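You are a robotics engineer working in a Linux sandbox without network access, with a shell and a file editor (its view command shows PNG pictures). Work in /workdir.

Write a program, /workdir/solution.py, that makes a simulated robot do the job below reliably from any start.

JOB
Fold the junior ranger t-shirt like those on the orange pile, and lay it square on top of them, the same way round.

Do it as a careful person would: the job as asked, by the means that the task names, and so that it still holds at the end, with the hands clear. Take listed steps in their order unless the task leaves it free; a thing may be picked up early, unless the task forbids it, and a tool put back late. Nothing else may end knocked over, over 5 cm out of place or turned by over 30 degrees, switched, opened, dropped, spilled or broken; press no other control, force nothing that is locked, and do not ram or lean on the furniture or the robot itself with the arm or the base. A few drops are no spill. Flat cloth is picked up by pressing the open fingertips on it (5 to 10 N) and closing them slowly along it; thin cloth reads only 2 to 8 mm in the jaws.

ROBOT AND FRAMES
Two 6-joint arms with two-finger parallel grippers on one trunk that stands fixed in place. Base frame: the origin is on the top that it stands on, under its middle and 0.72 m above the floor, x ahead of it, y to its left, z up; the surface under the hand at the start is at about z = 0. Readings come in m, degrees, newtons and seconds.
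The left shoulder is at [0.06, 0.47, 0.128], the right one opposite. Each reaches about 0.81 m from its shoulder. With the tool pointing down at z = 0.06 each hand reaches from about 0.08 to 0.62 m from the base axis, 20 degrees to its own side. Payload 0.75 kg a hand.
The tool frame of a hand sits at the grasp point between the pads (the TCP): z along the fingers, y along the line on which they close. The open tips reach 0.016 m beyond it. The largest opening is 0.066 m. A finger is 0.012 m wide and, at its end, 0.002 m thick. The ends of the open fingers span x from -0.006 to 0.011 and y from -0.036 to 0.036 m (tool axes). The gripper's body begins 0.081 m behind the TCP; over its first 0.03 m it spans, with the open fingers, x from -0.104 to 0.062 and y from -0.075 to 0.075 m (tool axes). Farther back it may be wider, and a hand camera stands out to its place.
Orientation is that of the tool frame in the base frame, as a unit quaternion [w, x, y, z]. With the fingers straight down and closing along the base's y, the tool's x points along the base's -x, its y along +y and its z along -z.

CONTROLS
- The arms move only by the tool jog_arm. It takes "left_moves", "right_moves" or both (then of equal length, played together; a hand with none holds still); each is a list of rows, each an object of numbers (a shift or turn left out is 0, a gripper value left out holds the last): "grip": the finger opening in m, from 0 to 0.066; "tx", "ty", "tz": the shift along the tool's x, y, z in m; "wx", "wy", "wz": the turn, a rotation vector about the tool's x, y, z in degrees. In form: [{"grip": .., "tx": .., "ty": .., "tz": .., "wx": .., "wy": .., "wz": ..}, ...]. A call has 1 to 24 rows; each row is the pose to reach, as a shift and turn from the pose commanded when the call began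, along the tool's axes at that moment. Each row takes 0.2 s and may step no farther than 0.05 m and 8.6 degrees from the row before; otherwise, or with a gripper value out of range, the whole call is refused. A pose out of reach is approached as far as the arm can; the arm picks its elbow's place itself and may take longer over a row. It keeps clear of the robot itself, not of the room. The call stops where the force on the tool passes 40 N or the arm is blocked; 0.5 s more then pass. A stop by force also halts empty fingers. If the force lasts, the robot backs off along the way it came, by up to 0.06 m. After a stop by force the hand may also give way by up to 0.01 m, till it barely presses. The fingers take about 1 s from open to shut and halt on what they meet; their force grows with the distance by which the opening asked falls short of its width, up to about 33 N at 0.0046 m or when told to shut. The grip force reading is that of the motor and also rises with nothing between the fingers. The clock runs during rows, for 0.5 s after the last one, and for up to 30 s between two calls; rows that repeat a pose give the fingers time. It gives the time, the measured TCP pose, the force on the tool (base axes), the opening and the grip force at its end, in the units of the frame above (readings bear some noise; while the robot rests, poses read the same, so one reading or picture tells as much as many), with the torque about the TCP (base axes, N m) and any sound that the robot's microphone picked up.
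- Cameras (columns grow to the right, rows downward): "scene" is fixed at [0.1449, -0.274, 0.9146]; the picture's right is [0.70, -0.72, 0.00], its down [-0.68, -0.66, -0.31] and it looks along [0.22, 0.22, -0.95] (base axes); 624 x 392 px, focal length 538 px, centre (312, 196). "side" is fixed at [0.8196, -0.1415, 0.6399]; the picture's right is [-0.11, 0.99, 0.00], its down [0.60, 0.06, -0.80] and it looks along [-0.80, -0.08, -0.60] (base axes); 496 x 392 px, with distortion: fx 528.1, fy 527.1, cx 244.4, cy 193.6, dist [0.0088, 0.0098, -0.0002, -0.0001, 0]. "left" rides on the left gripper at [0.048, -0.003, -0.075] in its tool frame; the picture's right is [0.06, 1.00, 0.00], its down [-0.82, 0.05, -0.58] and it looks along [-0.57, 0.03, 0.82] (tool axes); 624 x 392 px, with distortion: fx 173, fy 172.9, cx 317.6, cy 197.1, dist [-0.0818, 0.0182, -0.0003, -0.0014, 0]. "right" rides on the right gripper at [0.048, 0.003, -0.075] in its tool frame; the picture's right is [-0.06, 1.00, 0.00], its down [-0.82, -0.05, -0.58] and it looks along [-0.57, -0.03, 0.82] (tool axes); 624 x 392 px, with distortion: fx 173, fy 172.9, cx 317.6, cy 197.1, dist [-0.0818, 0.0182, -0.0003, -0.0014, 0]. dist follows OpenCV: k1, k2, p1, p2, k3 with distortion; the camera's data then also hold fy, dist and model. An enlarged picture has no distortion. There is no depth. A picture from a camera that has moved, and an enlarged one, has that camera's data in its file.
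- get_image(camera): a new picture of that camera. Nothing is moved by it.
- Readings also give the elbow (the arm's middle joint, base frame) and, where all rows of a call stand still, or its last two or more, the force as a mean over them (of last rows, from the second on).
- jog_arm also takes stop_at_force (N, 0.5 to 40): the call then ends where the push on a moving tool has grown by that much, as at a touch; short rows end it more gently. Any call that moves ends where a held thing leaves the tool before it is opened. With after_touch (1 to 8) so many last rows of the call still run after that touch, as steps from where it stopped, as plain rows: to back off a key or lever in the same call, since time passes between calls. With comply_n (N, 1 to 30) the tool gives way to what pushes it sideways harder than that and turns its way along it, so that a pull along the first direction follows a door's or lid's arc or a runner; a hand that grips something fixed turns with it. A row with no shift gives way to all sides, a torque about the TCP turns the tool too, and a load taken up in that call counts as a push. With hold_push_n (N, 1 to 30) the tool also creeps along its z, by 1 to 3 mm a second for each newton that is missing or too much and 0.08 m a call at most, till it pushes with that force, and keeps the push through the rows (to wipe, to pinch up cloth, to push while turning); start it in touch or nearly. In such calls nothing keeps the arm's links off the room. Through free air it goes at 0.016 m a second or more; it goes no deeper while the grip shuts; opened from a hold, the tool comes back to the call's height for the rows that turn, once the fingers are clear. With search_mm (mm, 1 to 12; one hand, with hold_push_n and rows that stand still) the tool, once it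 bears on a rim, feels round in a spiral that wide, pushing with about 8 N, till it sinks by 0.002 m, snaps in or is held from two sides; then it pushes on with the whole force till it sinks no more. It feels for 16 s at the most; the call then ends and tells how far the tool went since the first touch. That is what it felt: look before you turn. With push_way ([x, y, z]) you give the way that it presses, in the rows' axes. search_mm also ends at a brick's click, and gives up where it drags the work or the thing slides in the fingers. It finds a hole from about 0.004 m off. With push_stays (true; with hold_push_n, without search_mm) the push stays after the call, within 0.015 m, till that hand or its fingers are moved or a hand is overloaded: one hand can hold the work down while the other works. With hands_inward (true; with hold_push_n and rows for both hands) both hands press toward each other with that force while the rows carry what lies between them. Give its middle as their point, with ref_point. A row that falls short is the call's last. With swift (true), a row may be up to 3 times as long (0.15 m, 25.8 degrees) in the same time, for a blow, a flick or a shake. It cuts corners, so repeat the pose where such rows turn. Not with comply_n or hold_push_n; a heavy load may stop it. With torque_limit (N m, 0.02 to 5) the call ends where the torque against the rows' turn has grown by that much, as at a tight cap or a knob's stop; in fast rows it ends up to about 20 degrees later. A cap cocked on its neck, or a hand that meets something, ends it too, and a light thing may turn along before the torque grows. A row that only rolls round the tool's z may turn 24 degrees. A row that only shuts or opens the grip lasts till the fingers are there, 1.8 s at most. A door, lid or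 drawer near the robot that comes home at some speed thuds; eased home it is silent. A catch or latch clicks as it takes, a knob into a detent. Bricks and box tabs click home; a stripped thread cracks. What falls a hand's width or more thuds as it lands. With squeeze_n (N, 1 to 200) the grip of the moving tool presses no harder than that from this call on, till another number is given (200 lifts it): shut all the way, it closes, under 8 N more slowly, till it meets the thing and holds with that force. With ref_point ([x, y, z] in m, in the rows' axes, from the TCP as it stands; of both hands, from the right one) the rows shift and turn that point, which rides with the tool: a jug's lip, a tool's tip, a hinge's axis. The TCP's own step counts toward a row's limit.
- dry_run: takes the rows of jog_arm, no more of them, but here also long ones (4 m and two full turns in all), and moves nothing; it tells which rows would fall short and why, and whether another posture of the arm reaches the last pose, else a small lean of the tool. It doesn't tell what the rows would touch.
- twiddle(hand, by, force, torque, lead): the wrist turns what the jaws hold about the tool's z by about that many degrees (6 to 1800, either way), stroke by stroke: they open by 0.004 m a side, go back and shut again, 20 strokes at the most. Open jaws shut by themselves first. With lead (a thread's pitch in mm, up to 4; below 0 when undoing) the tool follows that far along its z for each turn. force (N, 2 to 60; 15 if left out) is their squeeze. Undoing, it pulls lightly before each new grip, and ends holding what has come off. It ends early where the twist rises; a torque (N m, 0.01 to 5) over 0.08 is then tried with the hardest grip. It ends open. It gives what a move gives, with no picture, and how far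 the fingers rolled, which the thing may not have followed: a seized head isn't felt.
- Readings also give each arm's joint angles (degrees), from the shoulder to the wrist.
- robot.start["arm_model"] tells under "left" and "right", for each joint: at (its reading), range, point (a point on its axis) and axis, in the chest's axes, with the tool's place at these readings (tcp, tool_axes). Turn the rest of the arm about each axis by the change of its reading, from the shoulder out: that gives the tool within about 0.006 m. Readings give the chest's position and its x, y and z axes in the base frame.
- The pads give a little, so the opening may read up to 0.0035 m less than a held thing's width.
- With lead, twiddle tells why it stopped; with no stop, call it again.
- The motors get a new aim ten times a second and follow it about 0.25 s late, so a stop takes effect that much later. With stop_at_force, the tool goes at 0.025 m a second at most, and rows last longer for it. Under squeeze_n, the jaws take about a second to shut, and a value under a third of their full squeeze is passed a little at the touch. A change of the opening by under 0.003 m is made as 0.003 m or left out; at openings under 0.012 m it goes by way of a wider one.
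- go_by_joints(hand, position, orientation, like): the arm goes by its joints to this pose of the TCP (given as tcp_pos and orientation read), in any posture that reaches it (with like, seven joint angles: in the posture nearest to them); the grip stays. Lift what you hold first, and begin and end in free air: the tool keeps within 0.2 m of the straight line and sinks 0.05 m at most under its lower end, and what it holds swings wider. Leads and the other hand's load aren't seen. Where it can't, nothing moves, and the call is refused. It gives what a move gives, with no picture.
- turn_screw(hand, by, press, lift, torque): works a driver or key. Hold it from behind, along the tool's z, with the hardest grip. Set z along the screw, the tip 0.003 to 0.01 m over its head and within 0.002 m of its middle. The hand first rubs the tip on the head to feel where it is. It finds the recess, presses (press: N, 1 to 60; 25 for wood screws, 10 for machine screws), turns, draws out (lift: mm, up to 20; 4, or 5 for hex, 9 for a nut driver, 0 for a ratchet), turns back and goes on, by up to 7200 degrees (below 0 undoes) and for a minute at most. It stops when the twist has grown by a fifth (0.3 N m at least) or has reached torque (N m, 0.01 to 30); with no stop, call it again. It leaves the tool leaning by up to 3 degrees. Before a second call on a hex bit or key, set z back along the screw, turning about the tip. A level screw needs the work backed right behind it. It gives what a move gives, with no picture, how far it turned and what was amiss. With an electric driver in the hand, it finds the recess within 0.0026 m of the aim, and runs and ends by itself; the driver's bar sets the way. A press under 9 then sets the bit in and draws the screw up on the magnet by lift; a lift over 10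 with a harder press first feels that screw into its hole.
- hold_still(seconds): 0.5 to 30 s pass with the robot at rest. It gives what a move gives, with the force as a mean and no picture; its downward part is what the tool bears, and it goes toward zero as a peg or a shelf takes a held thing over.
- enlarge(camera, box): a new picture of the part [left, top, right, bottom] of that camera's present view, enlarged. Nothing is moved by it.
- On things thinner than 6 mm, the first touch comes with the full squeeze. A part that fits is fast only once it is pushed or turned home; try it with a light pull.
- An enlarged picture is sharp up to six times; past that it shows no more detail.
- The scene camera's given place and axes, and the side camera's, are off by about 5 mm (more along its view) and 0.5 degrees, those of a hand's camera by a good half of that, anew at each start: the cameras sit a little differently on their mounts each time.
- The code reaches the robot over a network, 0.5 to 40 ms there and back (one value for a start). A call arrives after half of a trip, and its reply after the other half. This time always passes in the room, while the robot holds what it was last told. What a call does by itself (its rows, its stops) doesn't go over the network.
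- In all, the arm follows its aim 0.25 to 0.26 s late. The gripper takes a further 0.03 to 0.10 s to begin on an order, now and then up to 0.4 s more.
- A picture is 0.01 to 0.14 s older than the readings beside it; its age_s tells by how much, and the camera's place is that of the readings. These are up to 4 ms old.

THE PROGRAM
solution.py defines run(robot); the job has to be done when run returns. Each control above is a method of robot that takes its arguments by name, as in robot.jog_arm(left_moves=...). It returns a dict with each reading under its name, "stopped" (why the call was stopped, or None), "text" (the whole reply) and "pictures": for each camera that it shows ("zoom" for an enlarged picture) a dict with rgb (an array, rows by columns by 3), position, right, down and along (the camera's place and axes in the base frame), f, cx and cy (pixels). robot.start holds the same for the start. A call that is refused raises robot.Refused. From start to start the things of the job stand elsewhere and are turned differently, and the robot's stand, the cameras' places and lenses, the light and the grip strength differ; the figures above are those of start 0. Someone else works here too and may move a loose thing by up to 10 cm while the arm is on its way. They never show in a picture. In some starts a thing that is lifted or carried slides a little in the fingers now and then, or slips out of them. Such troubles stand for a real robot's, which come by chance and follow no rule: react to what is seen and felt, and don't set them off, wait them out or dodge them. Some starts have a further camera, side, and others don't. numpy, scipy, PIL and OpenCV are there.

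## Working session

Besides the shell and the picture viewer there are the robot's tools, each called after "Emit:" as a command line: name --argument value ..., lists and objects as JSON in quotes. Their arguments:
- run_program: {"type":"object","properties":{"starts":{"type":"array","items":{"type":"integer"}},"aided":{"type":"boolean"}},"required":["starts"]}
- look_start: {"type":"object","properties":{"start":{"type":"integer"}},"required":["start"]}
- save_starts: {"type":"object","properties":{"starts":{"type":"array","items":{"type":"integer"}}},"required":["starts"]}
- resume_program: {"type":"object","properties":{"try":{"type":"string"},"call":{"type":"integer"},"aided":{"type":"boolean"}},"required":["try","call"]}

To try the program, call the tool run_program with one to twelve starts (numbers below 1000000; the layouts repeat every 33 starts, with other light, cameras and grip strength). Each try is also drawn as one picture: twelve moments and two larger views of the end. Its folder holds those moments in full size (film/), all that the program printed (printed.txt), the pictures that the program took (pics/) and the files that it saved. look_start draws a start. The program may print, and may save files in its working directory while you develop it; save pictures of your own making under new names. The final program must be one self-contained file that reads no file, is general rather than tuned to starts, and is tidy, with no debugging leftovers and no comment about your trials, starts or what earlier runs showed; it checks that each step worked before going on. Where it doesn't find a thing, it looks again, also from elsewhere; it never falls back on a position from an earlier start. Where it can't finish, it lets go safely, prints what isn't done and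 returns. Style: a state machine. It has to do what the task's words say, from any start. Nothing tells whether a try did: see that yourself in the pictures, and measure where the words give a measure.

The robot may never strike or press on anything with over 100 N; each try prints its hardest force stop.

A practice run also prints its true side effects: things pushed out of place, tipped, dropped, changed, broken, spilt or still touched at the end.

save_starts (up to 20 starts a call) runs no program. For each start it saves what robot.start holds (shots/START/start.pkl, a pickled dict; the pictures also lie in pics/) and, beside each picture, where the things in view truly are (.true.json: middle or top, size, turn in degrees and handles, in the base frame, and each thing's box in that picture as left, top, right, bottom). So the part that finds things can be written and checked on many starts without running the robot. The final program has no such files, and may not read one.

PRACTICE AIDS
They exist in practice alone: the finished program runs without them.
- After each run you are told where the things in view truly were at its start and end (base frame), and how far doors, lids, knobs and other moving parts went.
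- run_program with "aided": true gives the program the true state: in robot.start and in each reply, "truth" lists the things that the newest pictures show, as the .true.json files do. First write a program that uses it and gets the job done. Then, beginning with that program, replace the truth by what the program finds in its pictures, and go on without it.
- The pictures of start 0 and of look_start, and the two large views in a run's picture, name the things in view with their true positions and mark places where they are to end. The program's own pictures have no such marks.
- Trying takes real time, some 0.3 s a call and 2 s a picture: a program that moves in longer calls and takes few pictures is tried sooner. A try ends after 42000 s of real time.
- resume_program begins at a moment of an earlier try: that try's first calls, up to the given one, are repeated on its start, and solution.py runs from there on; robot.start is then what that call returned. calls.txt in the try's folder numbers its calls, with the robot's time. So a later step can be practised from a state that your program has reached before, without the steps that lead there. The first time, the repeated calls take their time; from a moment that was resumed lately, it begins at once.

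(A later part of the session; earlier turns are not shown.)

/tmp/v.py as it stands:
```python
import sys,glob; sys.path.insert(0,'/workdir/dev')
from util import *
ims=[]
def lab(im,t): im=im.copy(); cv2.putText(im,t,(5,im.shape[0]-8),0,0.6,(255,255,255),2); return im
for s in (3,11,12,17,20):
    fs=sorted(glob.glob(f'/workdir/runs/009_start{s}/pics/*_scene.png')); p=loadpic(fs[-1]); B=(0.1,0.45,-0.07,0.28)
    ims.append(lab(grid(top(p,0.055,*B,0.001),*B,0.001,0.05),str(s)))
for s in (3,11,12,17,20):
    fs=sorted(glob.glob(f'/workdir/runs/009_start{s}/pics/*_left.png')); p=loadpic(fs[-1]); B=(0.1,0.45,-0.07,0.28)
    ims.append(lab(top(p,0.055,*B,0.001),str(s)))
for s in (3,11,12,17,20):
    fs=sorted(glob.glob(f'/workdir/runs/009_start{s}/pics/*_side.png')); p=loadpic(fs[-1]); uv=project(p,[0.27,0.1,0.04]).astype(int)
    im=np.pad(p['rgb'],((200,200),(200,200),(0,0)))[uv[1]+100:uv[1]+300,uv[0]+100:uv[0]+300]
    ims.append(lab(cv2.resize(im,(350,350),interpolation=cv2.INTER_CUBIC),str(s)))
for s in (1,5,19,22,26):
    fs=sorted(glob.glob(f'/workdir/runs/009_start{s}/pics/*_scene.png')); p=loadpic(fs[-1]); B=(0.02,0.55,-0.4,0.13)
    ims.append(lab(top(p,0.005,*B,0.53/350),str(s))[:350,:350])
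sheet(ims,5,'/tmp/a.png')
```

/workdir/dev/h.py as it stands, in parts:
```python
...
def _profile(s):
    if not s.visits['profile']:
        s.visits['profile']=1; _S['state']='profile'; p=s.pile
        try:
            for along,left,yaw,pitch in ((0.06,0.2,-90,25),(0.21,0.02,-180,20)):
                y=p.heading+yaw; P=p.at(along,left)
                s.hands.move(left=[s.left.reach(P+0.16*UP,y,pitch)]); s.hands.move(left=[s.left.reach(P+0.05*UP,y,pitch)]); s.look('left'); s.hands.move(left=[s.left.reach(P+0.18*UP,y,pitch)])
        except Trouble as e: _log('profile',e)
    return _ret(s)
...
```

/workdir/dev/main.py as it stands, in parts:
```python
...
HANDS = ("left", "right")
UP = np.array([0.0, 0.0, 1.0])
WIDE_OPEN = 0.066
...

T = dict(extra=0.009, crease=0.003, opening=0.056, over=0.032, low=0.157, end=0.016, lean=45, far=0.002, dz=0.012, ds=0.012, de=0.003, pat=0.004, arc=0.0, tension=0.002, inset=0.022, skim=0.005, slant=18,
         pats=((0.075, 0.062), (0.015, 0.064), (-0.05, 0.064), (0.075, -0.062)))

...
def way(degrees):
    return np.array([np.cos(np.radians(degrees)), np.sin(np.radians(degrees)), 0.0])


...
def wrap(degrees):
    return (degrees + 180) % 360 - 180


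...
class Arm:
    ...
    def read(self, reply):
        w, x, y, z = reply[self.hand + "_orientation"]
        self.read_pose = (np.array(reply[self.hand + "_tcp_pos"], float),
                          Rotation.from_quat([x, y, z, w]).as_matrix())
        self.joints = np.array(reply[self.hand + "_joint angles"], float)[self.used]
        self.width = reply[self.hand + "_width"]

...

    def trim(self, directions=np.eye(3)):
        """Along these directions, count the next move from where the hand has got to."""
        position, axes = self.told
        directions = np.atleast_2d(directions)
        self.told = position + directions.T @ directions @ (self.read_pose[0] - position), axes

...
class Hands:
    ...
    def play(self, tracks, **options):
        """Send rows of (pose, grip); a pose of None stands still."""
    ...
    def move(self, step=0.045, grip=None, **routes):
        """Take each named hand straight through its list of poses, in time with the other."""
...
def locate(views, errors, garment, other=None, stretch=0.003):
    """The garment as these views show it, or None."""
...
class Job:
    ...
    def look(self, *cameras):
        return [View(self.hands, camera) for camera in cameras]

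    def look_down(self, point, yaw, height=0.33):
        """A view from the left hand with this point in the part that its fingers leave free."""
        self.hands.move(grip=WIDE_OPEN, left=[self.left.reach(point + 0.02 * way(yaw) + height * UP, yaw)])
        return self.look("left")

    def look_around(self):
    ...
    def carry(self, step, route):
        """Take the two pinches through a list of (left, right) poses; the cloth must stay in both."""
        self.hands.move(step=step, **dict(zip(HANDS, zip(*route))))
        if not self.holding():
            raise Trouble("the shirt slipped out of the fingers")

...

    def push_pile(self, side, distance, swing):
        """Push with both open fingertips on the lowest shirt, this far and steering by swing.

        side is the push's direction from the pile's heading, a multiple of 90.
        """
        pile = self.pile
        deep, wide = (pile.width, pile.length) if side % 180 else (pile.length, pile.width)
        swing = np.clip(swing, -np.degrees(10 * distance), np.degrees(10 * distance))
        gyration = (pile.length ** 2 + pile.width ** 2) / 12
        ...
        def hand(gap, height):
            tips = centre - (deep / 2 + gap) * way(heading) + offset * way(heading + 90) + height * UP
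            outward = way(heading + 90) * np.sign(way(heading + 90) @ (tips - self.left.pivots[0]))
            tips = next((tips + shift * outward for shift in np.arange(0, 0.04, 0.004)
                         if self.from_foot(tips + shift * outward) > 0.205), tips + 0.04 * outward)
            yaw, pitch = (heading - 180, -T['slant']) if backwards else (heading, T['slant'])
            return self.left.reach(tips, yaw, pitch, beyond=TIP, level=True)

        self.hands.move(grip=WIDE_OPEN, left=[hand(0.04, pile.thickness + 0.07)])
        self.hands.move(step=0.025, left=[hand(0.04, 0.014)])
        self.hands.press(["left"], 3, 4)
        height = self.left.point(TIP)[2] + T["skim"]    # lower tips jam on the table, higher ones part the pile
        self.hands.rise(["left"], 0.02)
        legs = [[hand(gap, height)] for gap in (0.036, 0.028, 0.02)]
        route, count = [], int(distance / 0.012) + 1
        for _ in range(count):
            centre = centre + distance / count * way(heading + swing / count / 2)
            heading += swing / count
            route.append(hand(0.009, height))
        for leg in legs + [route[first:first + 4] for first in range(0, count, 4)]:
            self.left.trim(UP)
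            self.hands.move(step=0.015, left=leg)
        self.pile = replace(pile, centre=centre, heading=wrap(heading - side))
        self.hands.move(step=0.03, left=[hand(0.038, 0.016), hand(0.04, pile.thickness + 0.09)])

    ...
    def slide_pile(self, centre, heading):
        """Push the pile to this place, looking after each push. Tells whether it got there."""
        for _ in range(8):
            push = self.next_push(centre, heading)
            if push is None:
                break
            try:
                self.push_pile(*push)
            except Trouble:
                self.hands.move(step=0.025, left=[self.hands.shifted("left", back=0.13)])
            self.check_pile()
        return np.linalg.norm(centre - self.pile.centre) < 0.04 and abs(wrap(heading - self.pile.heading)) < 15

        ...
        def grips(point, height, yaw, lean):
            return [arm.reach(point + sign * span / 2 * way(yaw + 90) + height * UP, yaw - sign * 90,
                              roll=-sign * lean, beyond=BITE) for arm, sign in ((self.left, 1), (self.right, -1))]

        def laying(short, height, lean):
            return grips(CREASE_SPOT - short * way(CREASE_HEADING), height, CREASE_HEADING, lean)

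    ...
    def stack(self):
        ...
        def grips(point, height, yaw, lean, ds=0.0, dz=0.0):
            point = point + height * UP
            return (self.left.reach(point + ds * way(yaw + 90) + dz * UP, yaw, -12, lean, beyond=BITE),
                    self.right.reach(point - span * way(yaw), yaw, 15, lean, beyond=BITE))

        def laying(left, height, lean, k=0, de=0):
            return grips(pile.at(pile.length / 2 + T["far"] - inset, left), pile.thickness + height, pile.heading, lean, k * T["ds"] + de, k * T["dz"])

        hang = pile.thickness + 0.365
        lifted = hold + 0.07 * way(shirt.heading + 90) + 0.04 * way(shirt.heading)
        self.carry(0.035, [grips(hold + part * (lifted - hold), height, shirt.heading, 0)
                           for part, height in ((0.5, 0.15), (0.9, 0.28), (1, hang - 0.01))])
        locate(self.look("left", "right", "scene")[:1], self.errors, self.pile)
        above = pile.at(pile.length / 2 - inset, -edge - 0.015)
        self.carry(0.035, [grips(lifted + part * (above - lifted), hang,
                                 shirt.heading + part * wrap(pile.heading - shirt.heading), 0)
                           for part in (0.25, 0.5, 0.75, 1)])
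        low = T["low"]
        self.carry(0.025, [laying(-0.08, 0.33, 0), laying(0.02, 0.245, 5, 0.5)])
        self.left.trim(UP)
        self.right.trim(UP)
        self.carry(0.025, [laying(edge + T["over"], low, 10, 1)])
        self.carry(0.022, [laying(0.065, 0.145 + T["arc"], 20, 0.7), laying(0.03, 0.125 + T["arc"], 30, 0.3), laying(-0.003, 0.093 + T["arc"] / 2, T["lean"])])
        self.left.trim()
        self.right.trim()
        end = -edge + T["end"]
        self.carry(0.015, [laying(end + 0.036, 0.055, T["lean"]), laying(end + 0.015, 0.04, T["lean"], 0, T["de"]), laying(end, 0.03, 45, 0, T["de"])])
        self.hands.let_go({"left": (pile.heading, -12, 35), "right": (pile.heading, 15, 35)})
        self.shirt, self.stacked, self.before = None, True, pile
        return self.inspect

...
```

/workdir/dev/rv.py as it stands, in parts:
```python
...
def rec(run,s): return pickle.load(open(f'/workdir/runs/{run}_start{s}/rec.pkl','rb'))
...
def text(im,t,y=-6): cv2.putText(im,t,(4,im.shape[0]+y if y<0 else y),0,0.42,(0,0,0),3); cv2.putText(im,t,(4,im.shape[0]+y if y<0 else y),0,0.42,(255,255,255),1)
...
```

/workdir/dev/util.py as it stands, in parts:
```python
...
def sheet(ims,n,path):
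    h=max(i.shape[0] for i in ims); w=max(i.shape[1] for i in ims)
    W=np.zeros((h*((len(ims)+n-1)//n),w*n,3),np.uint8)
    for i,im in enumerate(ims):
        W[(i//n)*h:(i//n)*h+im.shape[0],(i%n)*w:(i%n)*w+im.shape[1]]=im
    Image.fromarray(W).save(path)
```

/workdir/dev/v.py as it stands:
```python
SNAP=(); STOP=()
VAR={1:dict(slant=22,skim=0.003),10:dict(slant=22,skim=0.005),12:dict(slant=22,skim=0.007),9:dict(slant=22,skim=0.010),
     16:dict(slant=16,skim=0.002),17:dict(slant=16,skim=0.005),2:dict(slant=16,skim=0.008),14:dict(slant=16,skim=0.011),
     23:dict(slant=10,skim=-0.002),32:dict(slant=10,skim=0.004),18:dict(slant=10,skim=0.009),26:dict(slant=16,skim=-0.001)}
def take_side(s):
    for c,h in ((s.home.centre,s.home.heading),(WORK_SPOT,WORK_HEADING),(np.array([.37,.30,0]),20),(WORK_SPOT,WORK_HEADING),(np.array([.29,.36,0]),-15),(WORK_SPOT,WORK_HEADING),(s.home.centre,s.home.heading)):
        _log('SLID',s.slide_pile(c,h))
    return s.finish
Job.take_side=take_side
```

View /tmp/a.png

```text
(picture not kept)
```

```bash
cd /workdir/dev && python3 t8.py 014 2 17 32 | cut -c1-130 | head -50; grep -E "take_side|stack" ../runs/013_start49/log.txt | cut -c1-190
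```

```text
== /014_start17 17 {'slant': 16, 'skim': 0.005}
 -90 210: 27 T24 T22 35 32 26 26 25 27 26 27 26 | mv 6 off 195
 180  68: 20 T12 T3 T3 8 13 5 3 8 8 | mv 0 off 208
  90  76: 28 T17 T6 T2 T2 8 19 2 2 8 8 | mv 62 off 196
   0  68: 24 T20 T16 T12 T8 T4 T1 12 11 8 7 6 4 | mv 1 off 190
  90 131: 18 T11 T3 T2 4 11 4 7 9 8 7 | mv 125 off 183
 180  18: 21 T14 T9 T3 T2 6 11 5 7 8 | mv 0 off 186
 -90 207: 23 T22 33 32 28 25 27 27 26 28 27
== s/014_start2 2 {'slant': 16, 'skim': 0.008}
 180  58: 31 T23 T16 T10 T3 T0 T0 3 15 3 7 13 14 | mv 55 off 3
 -90 235: 20 T15 T12 T7 T3 T3 14 14 13 10 9 12 10 10 9 | mv 239 off 2
 180  40: 21 T12 T4 T1 T1 4 16 6 5 10 | mv 40 off 3
  90  84: 23 T14 T1 T1 7 21 1 2 12 13 | mv 84 off 3
   0  78: 26 T22 T18 T14 T10 T7 T4 T4 16 16 13 12 12 9 | mv 72 off 6
  90 157: 17 T10 T3 T1 3 13 4 8 10 10 9 8 | mv 154 off 9
 180  62: 21 T13 T6 T0 T0 4 15 3 3 13 14 | mv 47 off 7
 -90 228: 19 T14 T10 T6 T3 T3 15 15 13 10 6 12 13 10 9 | mv 242 off 6
 180  38: 18 T8 T1 T1 5 13 3 6 12 | mv 33 off 6
  90  91: 27 T10 T3 T2 14 16 4 1 16 17 | mv 82 off 3
   0 127: 21 T17 T13 T9 T5 T4 13 14 14 12 11 11 15 | mv 122 off 6
  90 113: 15 T1 T0 3 23 1 1 9 8 9 | mv 97 off 7
 180 108: 26 T18 T10 T2 T1 3 13 4 6 10 10 9 | mv 106 off 5
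 -90 135: 24 T22 33 34 32 28 25 30 30 | mv 19 off 119
 180  44: 19 T10 T1 T1 2 13 4 8 9 | mv 0 off 132
  90  19: 31 T14 T5 T4 9 24 16 2 2 | mv 0 off 117
  90 245: 20 T3 T1 9 21 1 2 13 10 9 8 14 14(11) | mv 129 off 14
 -90 229: 14 T10 T5 T3 13 15 13 9 7 12 10 11 10 | mv 244 off 8
  90  91: 18 T5 T3 T3 9 20 11 1 9 14 | mv 81 off 8
   0  62: 23 T18 T15 T11 T7 T4 T4 15 16 13 11 12 12 | mv 57 off 7
  90 161: 19 T10 T3 T1 3 12 4 9 15 17(9) 18(21) 20STOP41 | mv 98 off 5
 180  20: 16 T7 T1 T1 7 15 1 6 9 | mv 17 off 5
  90  55: 30 T24 T18 T12 T6 T1 T1 7 12 10 8 8 9 | mv 60 off 4
== /014_start32 32 {'slant': 10, 'skim': 0.004}
 180  92: 33 T27 T20 T13 T7 T4 T4 9 10 9 8 10 8 | mv 99 off 2
 -90  99: 22 T19 T18 31 29 21 20 21 22 23 | mv 91 off 4
  90  88: 21 T12 T3 T1 3 7 1 3 7 7 | mv 84 off 3
   0  77: 26 T22 T18 T15 T11 T7 T4 T4 16 15 9 7 7(9) 7 | mv 69 off 10
  90  49: 20 T11 T2 T1 3 6 4 5 7 6 | mv 37 off 10
 180  88: 29 T22 T15 T8 T3 T3 8 9 10 8 9 9 | mv 85 off 5
 -90 103: 23 T21 T19 32 30 22 20 24(7) 25 25(14) | mv 84 off 18
  90  83: 19 T10 T3 T4 11 11 0 8 12 10 | mv 64 off 13
   0 127: 26 T22 T18 T15 T11 T8 T4 T4 16 15 8 7 7 8 8 | mv 130 off 13
  90 129: 17 T11 T1 T1 4 5 3 6 7 5 6 | mv 109 off 12
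 180 112: 28 T19 T12 T3 T3 5 7 9 8 10 8 8 | mv 108 off 6
 -90 138: 23 T21 T19 32 30 23 21 21 24 25 | mv 127 off 16
 180  40: 20 T11 T4 T3 5 8 5 7 9 | mv 41 off 16
  90 238: 31 T19 T9 T4 T4 11 11 3 6 12 9 9 9 9 | mv 218 off 9
  90  31: 23 T17 T12 T8 T3 T3 12 12 8 4 7 | mv 22 off 9
 -90 239: 18 T14 T10 T7 T6 16 16 11 8 9 10 10 10 10 | mv 256 off 12
  90  99: 18 T10 T3 T4 10 11 5 5 11 11 8 | mv 94 off 13
STATE take_side
[ 469 104] take_side  | l [0.298 0.504 0.296] e[-2  4 -4] F[-5  0 -6] w66.1 d1 | r [ 0.33  -0.521  0.217] e[ 0 -1 -3] F[ 1  0 -1] w66.1 d2
[ 472 106] take_side  | l [0.26  0.1   0.332] e[-3  2  2] F[ -6  10 -10] w66.1 d1
[ 477 112] take_side  | l [ 0.361 -0.011  0.133] e[-3  1  3] F[-9 14 -4] w66.1 d1 | r [ 0.353 -0.26   0.129] e[-2 -5 -1] F[-7 -4 -2] w66.1 d2
[ 483 114] take_side  | l [ 0.363 -0.048  0.04 ] e[ 1 -1  9] F[ 2 -2  4] w56.0 d1 | r [ 0.358 -0.223  0.035] e[ 2 -1  4] F[2 1 4] w56.0 d2
[ 507 116] take_side  | l [ 0.364 -0.052  0.02 ] e F[-3  7  9] w56.0 d1 | r [ 0.36  -0.218  0.022] e F[-2 -4 16] w56.3 d2
[ 521 117] take_side  | l [ 0.365 -0.053  0.02 ] e F[-6 13 11] w56.0 d1 | r [ 0.36  -0.218  0.022] e F[-2 -3 10] w56.3 d2
[ 634 123] take_side  | l [ 0.362 -0.058  0.019] e F[-6  9 12] w6.7 d2 | r [ 0.357 -0.213  0.02 ] e F[-2 -1 13] w6.7 d5
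[ 650 124] take_side  | l [ 0.36  -0.051  0.035] e[ -2  -2 -29] F[-2  4 -4] w6.7 d2 | r [ 0.352 -0.218  0.048] e[ -4   1 -16] F[-1  1 -6] w6.4 d5
STATE stack
[ 686 127] stack  | l [ 0.29  -0.015  0.4  ] e[ 0 -1 -3] F[ 2 -2 -2] w6.1 d2 | r [ 0.289 -0.177  0.41 ] e[ 1 -4  5] F[ -6  -7 -12] w6.4 d5
[ 731 130] stack  | l [0.362 0.049 0.424] e[-1  6 11] F[ -9  10 -13] w5.8 d2 | r [ 0.213 -0.009  0.42 ] e[ 0 -3  6] F[2 4 7] w6.1 d5
[ 756 133] stack  | l [0.336 0.163 0.304] e[3 0 3] F[ 12 -12   7] w5.5 d2 | r [0.185 0.108 0.297] e[ 1 -4  3] F[-1 -9 -3] w6.1 d5
[ 772 134] stack  | l [0.306 0.264 0.221] e[1 0 2] F[ 8 -7  3] w5.2 d2 | r [0.161 0.202 0.203] e[ 3 -6 -2] F[ -2 -13  -2] w6.1 d5
[ 801 137] stack  | l [0.34  0.136 0.149] e[-1  4  7] F[-8 13 -4] w5.2 d2 | r [0.193 0.086 0.129] e[  2  -2 -11] F[ 4 13 -2] w6.1 d5
[ 827 139] stack  | l [0.359 0.069 0.081] e[1 0 1] F[-9 13  0] w5.2 d2 | r [0.208 0.021 0.082] e[-1 -2  4] F[ 5 12 -3] w6.1 d5
[ 839 140] stack  | l [0.361 0.067 0.079] e F[ 2 -1  1] w30.2 d2 | r [0.208 0.021 0.082] e F[ 4 11 -4] w30.2 d5
[ 852 142] stack  | l [0.366 0.06  0.174] e[  1  -1 -13] F[ 7 -8  0] w30.2 d2 | r [ 0.208 -0.001  0.191] e[ 0 -4 10] F[-2 -9 -4] w30.2 d5
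```

```bash
cd /workdir/dev && cat util.py | head -40; cat > /tmp/w1.py <<'E'
from rv import *
ims=[]
for run,s in (('013',42),('013',45),('013',49)):
    R=rec(run,s)
    for d in [d for d in R['views'] if d['state']=='stack']:
        im=cv2.imdecode(d['rgb'],1); im=np.clip(im*(220/np.percentile(im,97)),0,255).astype(np.uint8); im=cv2.resize(im,(499,314)); text(im,f'{s} {d["camera"]}'); ims.append(im)
sheet(ims,3,'/tmp/a.png')
E
PYTHONPATH=. python3 /tmp/w1.py; ls ../runs/013_start49/pics | tr '\n' ' '
```

```text
import numpy as np, cv2, pickle, json
from PIL import Image, ImageDraw
def project(p, P):
    P=np.asarray(P,float); d=P-np.asarray(p['position'])
    z=d@np.asarray(p['along']); x=d@np.asarray(p['right'])/z; y=d@np.asarray(p['down'])/z
    r2=x*x+y*y
    if p.get('dist') is not None:
        k1,k2,p1,p2,k3=p['dist']
        r2c=np.minimum(r2,9)
        s=1+k1*r2c+k2*r2c**2+k3*r2c**3
        x,y=x*s+2*p1*x*y+p2*(r2+2*x*x), y*s+p1*(r2+2*y*y)+2*p2*x*y
    u=p['cx']+p['f']*x; v=p['cy']+p.get('fy',p['f'])*y
    bad=(z<=0.01)|(r2>6)
    return np.stack([np.where(bad,-1e4,u),np.where(bad,-1e4,v)],-1)
def top(p,z=0.0,x0=-0.1,x1=0.7,y0=-0.6,y1=0.6,res=0.0015):
    xs=np.arange(x1,x0,-res); ys=np.arange(y1,y0,-res)
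    X,Y=np.meshgrid(xs,ys,indexing='ij')
    uv=project(p,np.stack([X,Y,np.full_like(X,z)],-1)).astype(np.float32)
    return cv2.remap(p['rgb'],uv[...,0]-0.5,uv[...,1]-0.5,cv2.INTER_LINEAR)
def grid(im,x0=-0.1,x1=0.7,y0=-0.6,y1=0.6,res=0.0015,step=0.1):
    im=im.copy()
    for x in np.arange(np.ceil(x0/step)*step,x1,step):
        r=int((x1-x)/res); cv2.line(im,(0,r),(im.shape[1],r),(0,255,255),1); cv2.putText(im,f'{x:.2f}',(2,r-2),0,0.35,(255,255,0))
    for y in np.arange(np.ceil(y0/step)*step,y1,step):
        c=int((y1-y)/res); cv2.line(im,(c,0),(c,im.shape[0]),(0,255,255),1); cv2.putText(im,f'{y:.2f}',(c+2,12),0,0.35,(255,255,0))
    return im
def load(s): return pickle.load(open(f'/workdir/shots/{s}/start.pkl','rb'))
def loadpic(path):
    p=json.load(open(path.replace('.png','.json'))); p={k:(np.array(v) if isinstance(v,list) else v) for k,v in p.items()}
    p['rgb']=np.array(Image.open(path).convert('RGB')); return p
def sheet(ims,n,path):
    h=max(i.shape[0] for i in ims); w=max(i.shape[1] for i in ims)
    W=np.zeros((h*((len(ims)+n-1)//n),w*n,3),np.uint8)
    for i,im in enumerate(ims):
        W[(i//n)*h:(i//n)*h+im.shape[0],(i%n)*w:(i%n)*w+im.shape[1]]=im
    Image.fromarray(W).save(path)
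000_left.json 000_left.png 000_right.json 000_right.png 000_scene.json 000_scene.png 000_side.json 000_side.png 002_scene.json 002_scene.png 004_left.json 004_left.png 005_right.json 005_right.png 008_left.json 008_left.png 009_right.json 009_right.png 012_scene.json 012_scene.png 013_left.json 013_left.png 024_left.json 024_left.png 026_left.json 026_left.png 028_left.json 028_left.png 029_right.json 029_right.png 030_scene.json 030_scene.png 047_scene.json 047_scene.png 048_left.json 048_left.png 049_right.json 049_right.png 051_left.json 051_left.png 060_left.json 060_left.png 075_left.json 075_left.png 084_left.json 084_left.png 086_scene.json 086_scene.png 088_left.json 088_left.png 091_left.json 091_left.png 092_right.json 092_right.png 093_scene.json 093_scene.png 101_left.json 101_left.png 102_right.json 102_right.png 103_scene.json 103_scene.png 115_left.json 115_left.png 117_left.json 117_left.png 130_left.json 130_left.png 132_left.json 132_left.png 136_left.json 136_left.png 140_left.json 140_left.png 150_left.json 150_left.png 159_left.json 159_left.png 170_left.json 170_left.png Traceback (most recent call last):
  File "/tmp/w1.py", line 1, in <module>
    from rv import *
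  File "/workdir/dev/rv.py", line 3, in <module>
    import numpy as np, cv2
ModuleNotFoundError: No module named 'cv2'
```

View /tmp/a.png

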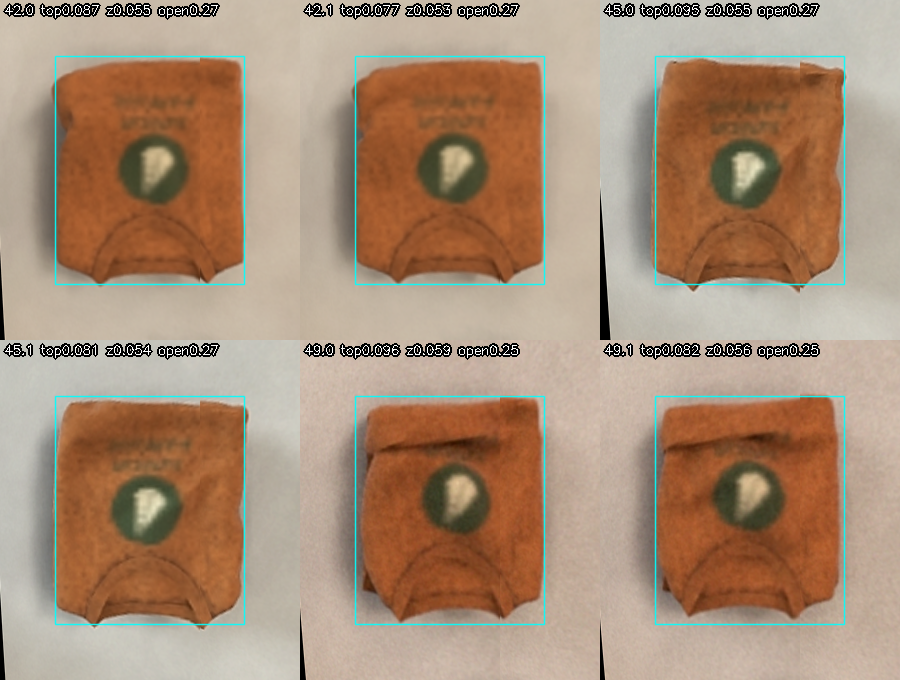

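```bash
cd /workdir/dev && cp /tmp/w1.py w1.py && python3 w1.py
```

```text
(no output)
```

View /tmp/a.png

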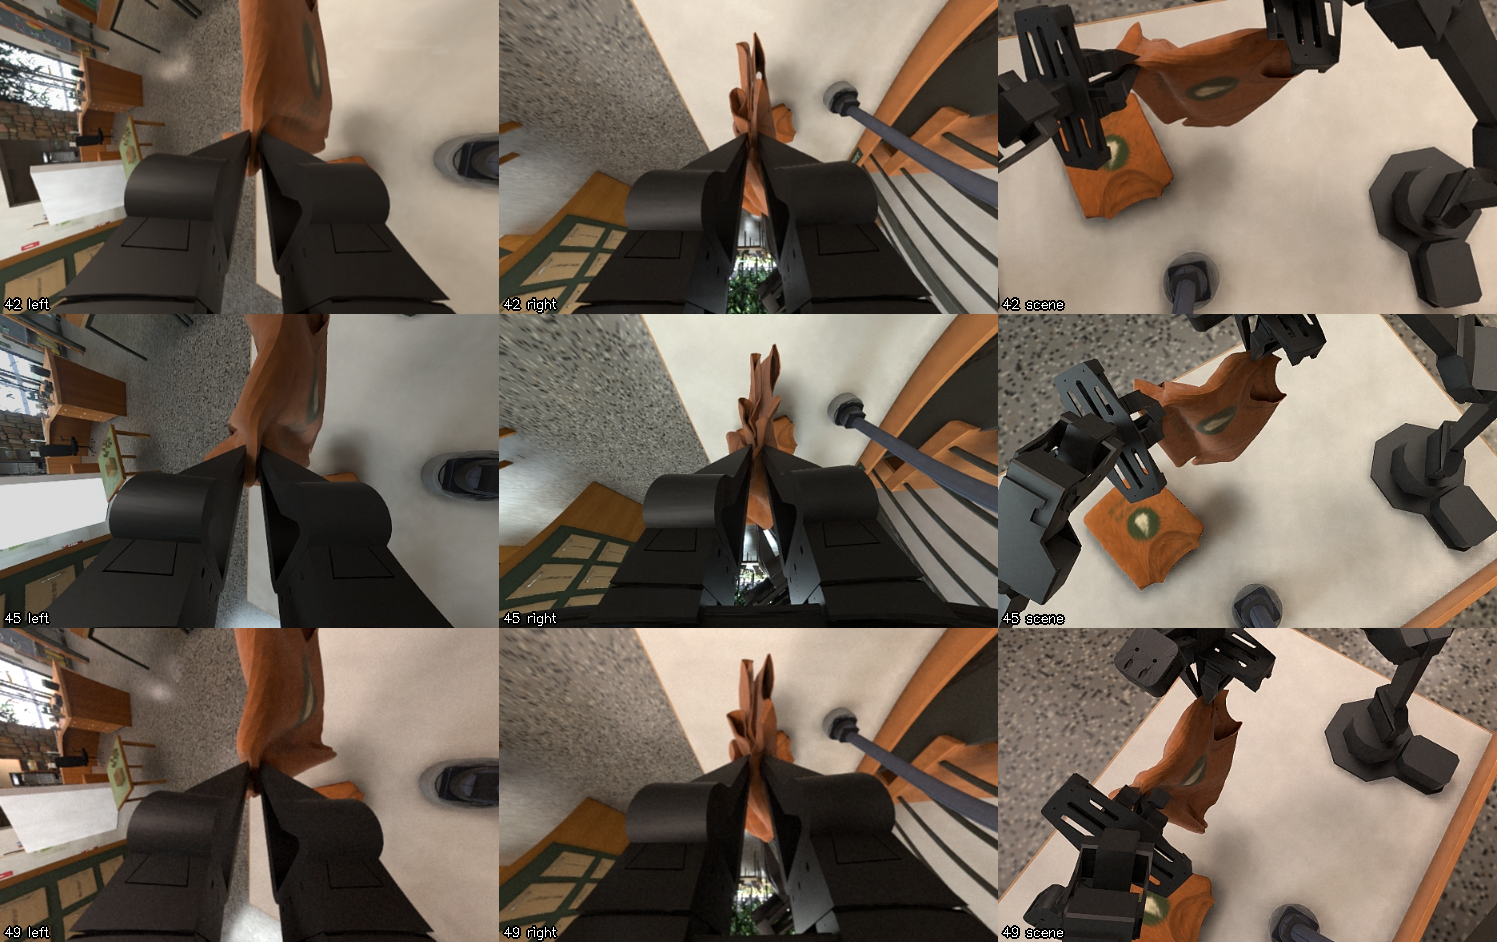

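```bash
cd /workdir/dev && cp main.py main_014.py && python3 - <<'E'
s=open('main.py').read()
a=s.index("        self.hands.move(grip=WIDE_OPEN, left=[hand(0.04, pile.thickness + 0.07)])")
b=s.index("        self.pile = replace(pile, centre=centre, heading=wrap(heading - side))")
s=s[:a]+'''        height = (T["hb"] if backwards else T["hf"]) + raised   # lower tips jam on the table, higher ones part the pile
        self.hands.move(grip=WIDE_OPEN, left=[hand(0.04, pile.thickness + 0.07)])
        self.hands.move(step=0.025, left=[hand(0.04, 0.016), hand(0.028, height + 0.002)])
        legs, count = [[hand(0.018, height)]], int(distance / 0.012) + 1
        for index in range(count):
            centre = centre + distance / count * way(heading + swing / count / 2)
            heading += swing / count
            legs += [[]] if index % 4 == 0 else []
            legs[-1].append(hand(0.009, height))
        for leg in legs:
            self.left.trim(UP, 0.7)
            self.hands.move(step=0.015, left=leg)
'''+s[b:]
s=s.replace("def push_pile(self, side, distance, swing):","def push_pile(self, side, distance, swing, raised):")
s=s.replace('''    def trim(self, directions=np.eye(3)):
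        """Along these directions, count the next move from where the hand has got to."""''','''    def trim(self, directions=np.eye(3), share=1.0):
        """Along these directions, count the next move from where the hand has got to."""''')
s=s.replace("self.told = position + directions.T","self.told = position + share * directions.T")
s=s.replace('''        for _ in range(8):
            push = self.next_push''','''        raised = 0.0
        for _ in range(8):
            push = self.next_push''')
s=s.replace('''                self.push_pile(*push)
            except Trouble:
''','''                self.push_pile(*push, raised)
            except Trouble:
                raised = 0.003
''')
s=s.replace("skim=0.005, slant=18,","hf=0.011, hb=0.007, slant=15, wait=0, first=(-0.08, 0.33), second=(0.02, 0.245), transit=0.035,")
s=s.replace('''        locate(self.look("left", "right", "scene")[:1], self.errors, self.pile)
''','''        self.look("left")
''')
s=s.replace('''        self.carry(0.035, [grips(lifted + part * (above - lifted), hang,
                                 shirt.heading + part * wrap(pile.heading - shirt.heading), 0)
                           for part in (0.25, 0.5, 0.75, 1)])
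''','''        self.carry(T["transit"], [grips(lifted + part * (above - lifted), hang,
                                 shirt.heading + part * wrap(pile.heading - shirt.heading), 0)
                           for part in (0.25, 0.5, 0.75, 1)])
        if T["wait"]:
            self.hands.play({hand: [(None, None)] * T["wait"] for hand in HANDS})
        self.look("left", "scene")
''')
s=s.replace("[laying(-0.08, 0.33, 0), laying(0.02, 0.245, 5, 0.5)]","[laying(*T['first'], 0), laying(*T['second'], 5, 0.5)]")
s=s.replace('''        self.carry(0.025, [laying(edge + T["over"], low, 10, 1)])
''','''        self.carry(0.025, [laying(edge + T["over"], low, 10, 1)])
        self.look("left", "right", "scene")
''')
s=s.replace("pats=((0.075, 0.062), (0.015, 0.064), (-0.05, 0.064), (0.075, -0.062))","pats=((0.075, 0.062), (0.015, 0.064), (-0.05, 0.064), (-0.05, -0.062), (0.015, -0.062), (0.075, -0.062))")
open('main.py','w').write(s)
h=open('h.py').read()
h=h.replace("((0.06,0.2,-90,25),(0.21,0.02,-180,20))","()")
open('h.py','w').write(h)
open('v.py','w').write('''SNAP=(); STOP=()
VAR={1:dict(tension=.002),2:dict(tension=.008),3:dict(tension=.008,wait=12),4:dict(tension=.014),5:dict(tension=.014,wait=12),6:dict(tension=.020),
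     7:dict(opening=.04,tension=.008),8:dict(opening=.04,tension=.014),9:dict(opening=.034,tension=.010),
     10:dict(tension=.010,first=(-0.115,0.31),second=(0.0,0.23)),11:dict(tension=.010,inset=.016),12:dict(tension=.014,inset=.030)}
''')
E
./mk.sh dev/main.py dev/ids.py dev/v.py dev/h.py && python3 fake.py 1 2 3 4 5 6 7 8 9 10 11 12 2>&1 | cut -c1-150 | head -40
```

```text
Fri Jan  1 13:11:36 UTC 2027
1 t 182 last finish pushes 5 jump 28
    survey 0.0 left [0.348 0.06  0.215] [ 55.  31.  48.  -0. 100.  48.] miss 0.000 jump 28 low 0.294
    measure_pile 9.0 left [0.411 0.078 0.162] [  48.   36.   48.    1.   95. -109.] miss 0.000 jump 27 low 0.241
2 t 195 last finish pushes 6 jump 28
    measure_pile 9.0 left [0.411 0.078 0.162] [  48.   36.   48.    1.   95. -109.] miss 0.000 jump 28 low 0.241
3 t 149 last finish pushes 2 jump 27
    measure_pile 9.0 left [0.411 0.078 0.162] [  48.   36.   48.    1.   95. -109.] miss 0.000 jump 27 low 0.241
4 t 195 last finish pushes 6 jump 27
    measure_pile 9.0 left [0.411 0.078 0.163] [  48.   36.   48.    1.   95. -109.] miss 0.000 jump 27 low 0.241
5 t 194 last finish pushes 6 jump 27
    measure_pile 9.0 left [0.411 0.078 0.163] [  48.   36.   48.    1.   95. -109.] miss 0.000 jump 27 low 0.241
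6 t 194 last finish pushes 6 jump 27
    measure_pile 9.0 left [0.411 0.078 0.162] [  48.   36.   48.    1.   95. -109.] miss 0.000 jump 27 low 0.241
7 t 195 last finish pushes 6 jump 27
    measure_pile 9.0 left [0.411 0.078 0.162] [  48.   36.   48.    1.   95. -109.] miss 0.000 jump 27 low 0.241
8 t 195 last finish pushes 6 jump 27
    measure_pile 9.0 left [0.411 0.078 0.163] [  48.   36.   48.    1.   95. -109.] miss 0.000 jump 27 low 0.241
9 t 194 last finish pushes 6 jump 28
    measure_pile 9.0 left [0.411 0.078 0.163] [  48.   37.   48.    1.   95. -109.] miss 0.000 jump 28 low 0.241
10 t 181 last finish pushes 5 jump 27
    measure_pile 9.0 left [0.411 0.078 0.162] [  48.   36.   48.    1.   95. -109.] miss 0.000 jump 27 low 0.241
11 t 149 last finish pushes 2 jump 27
    survey 0.0 left [0.348 0.061 0.212] [ 55.  31.  49.  -0. 100.  48.] miss 0.000 jump 27 low 0.292
    measure_pile 9.0 left [0.411 0.078 0.162] [  48.   36.   48.    1.   95. -109.] miss 0.000 jump 27 low 0.241
12 t 196 last finish pushes 6 jump 27
    measure_pile 9.0 left [0.411 0.078 0.163] [  48.   36.   48.    1.   95. -109.] miss 0.000 jump 27 low 0.241
```

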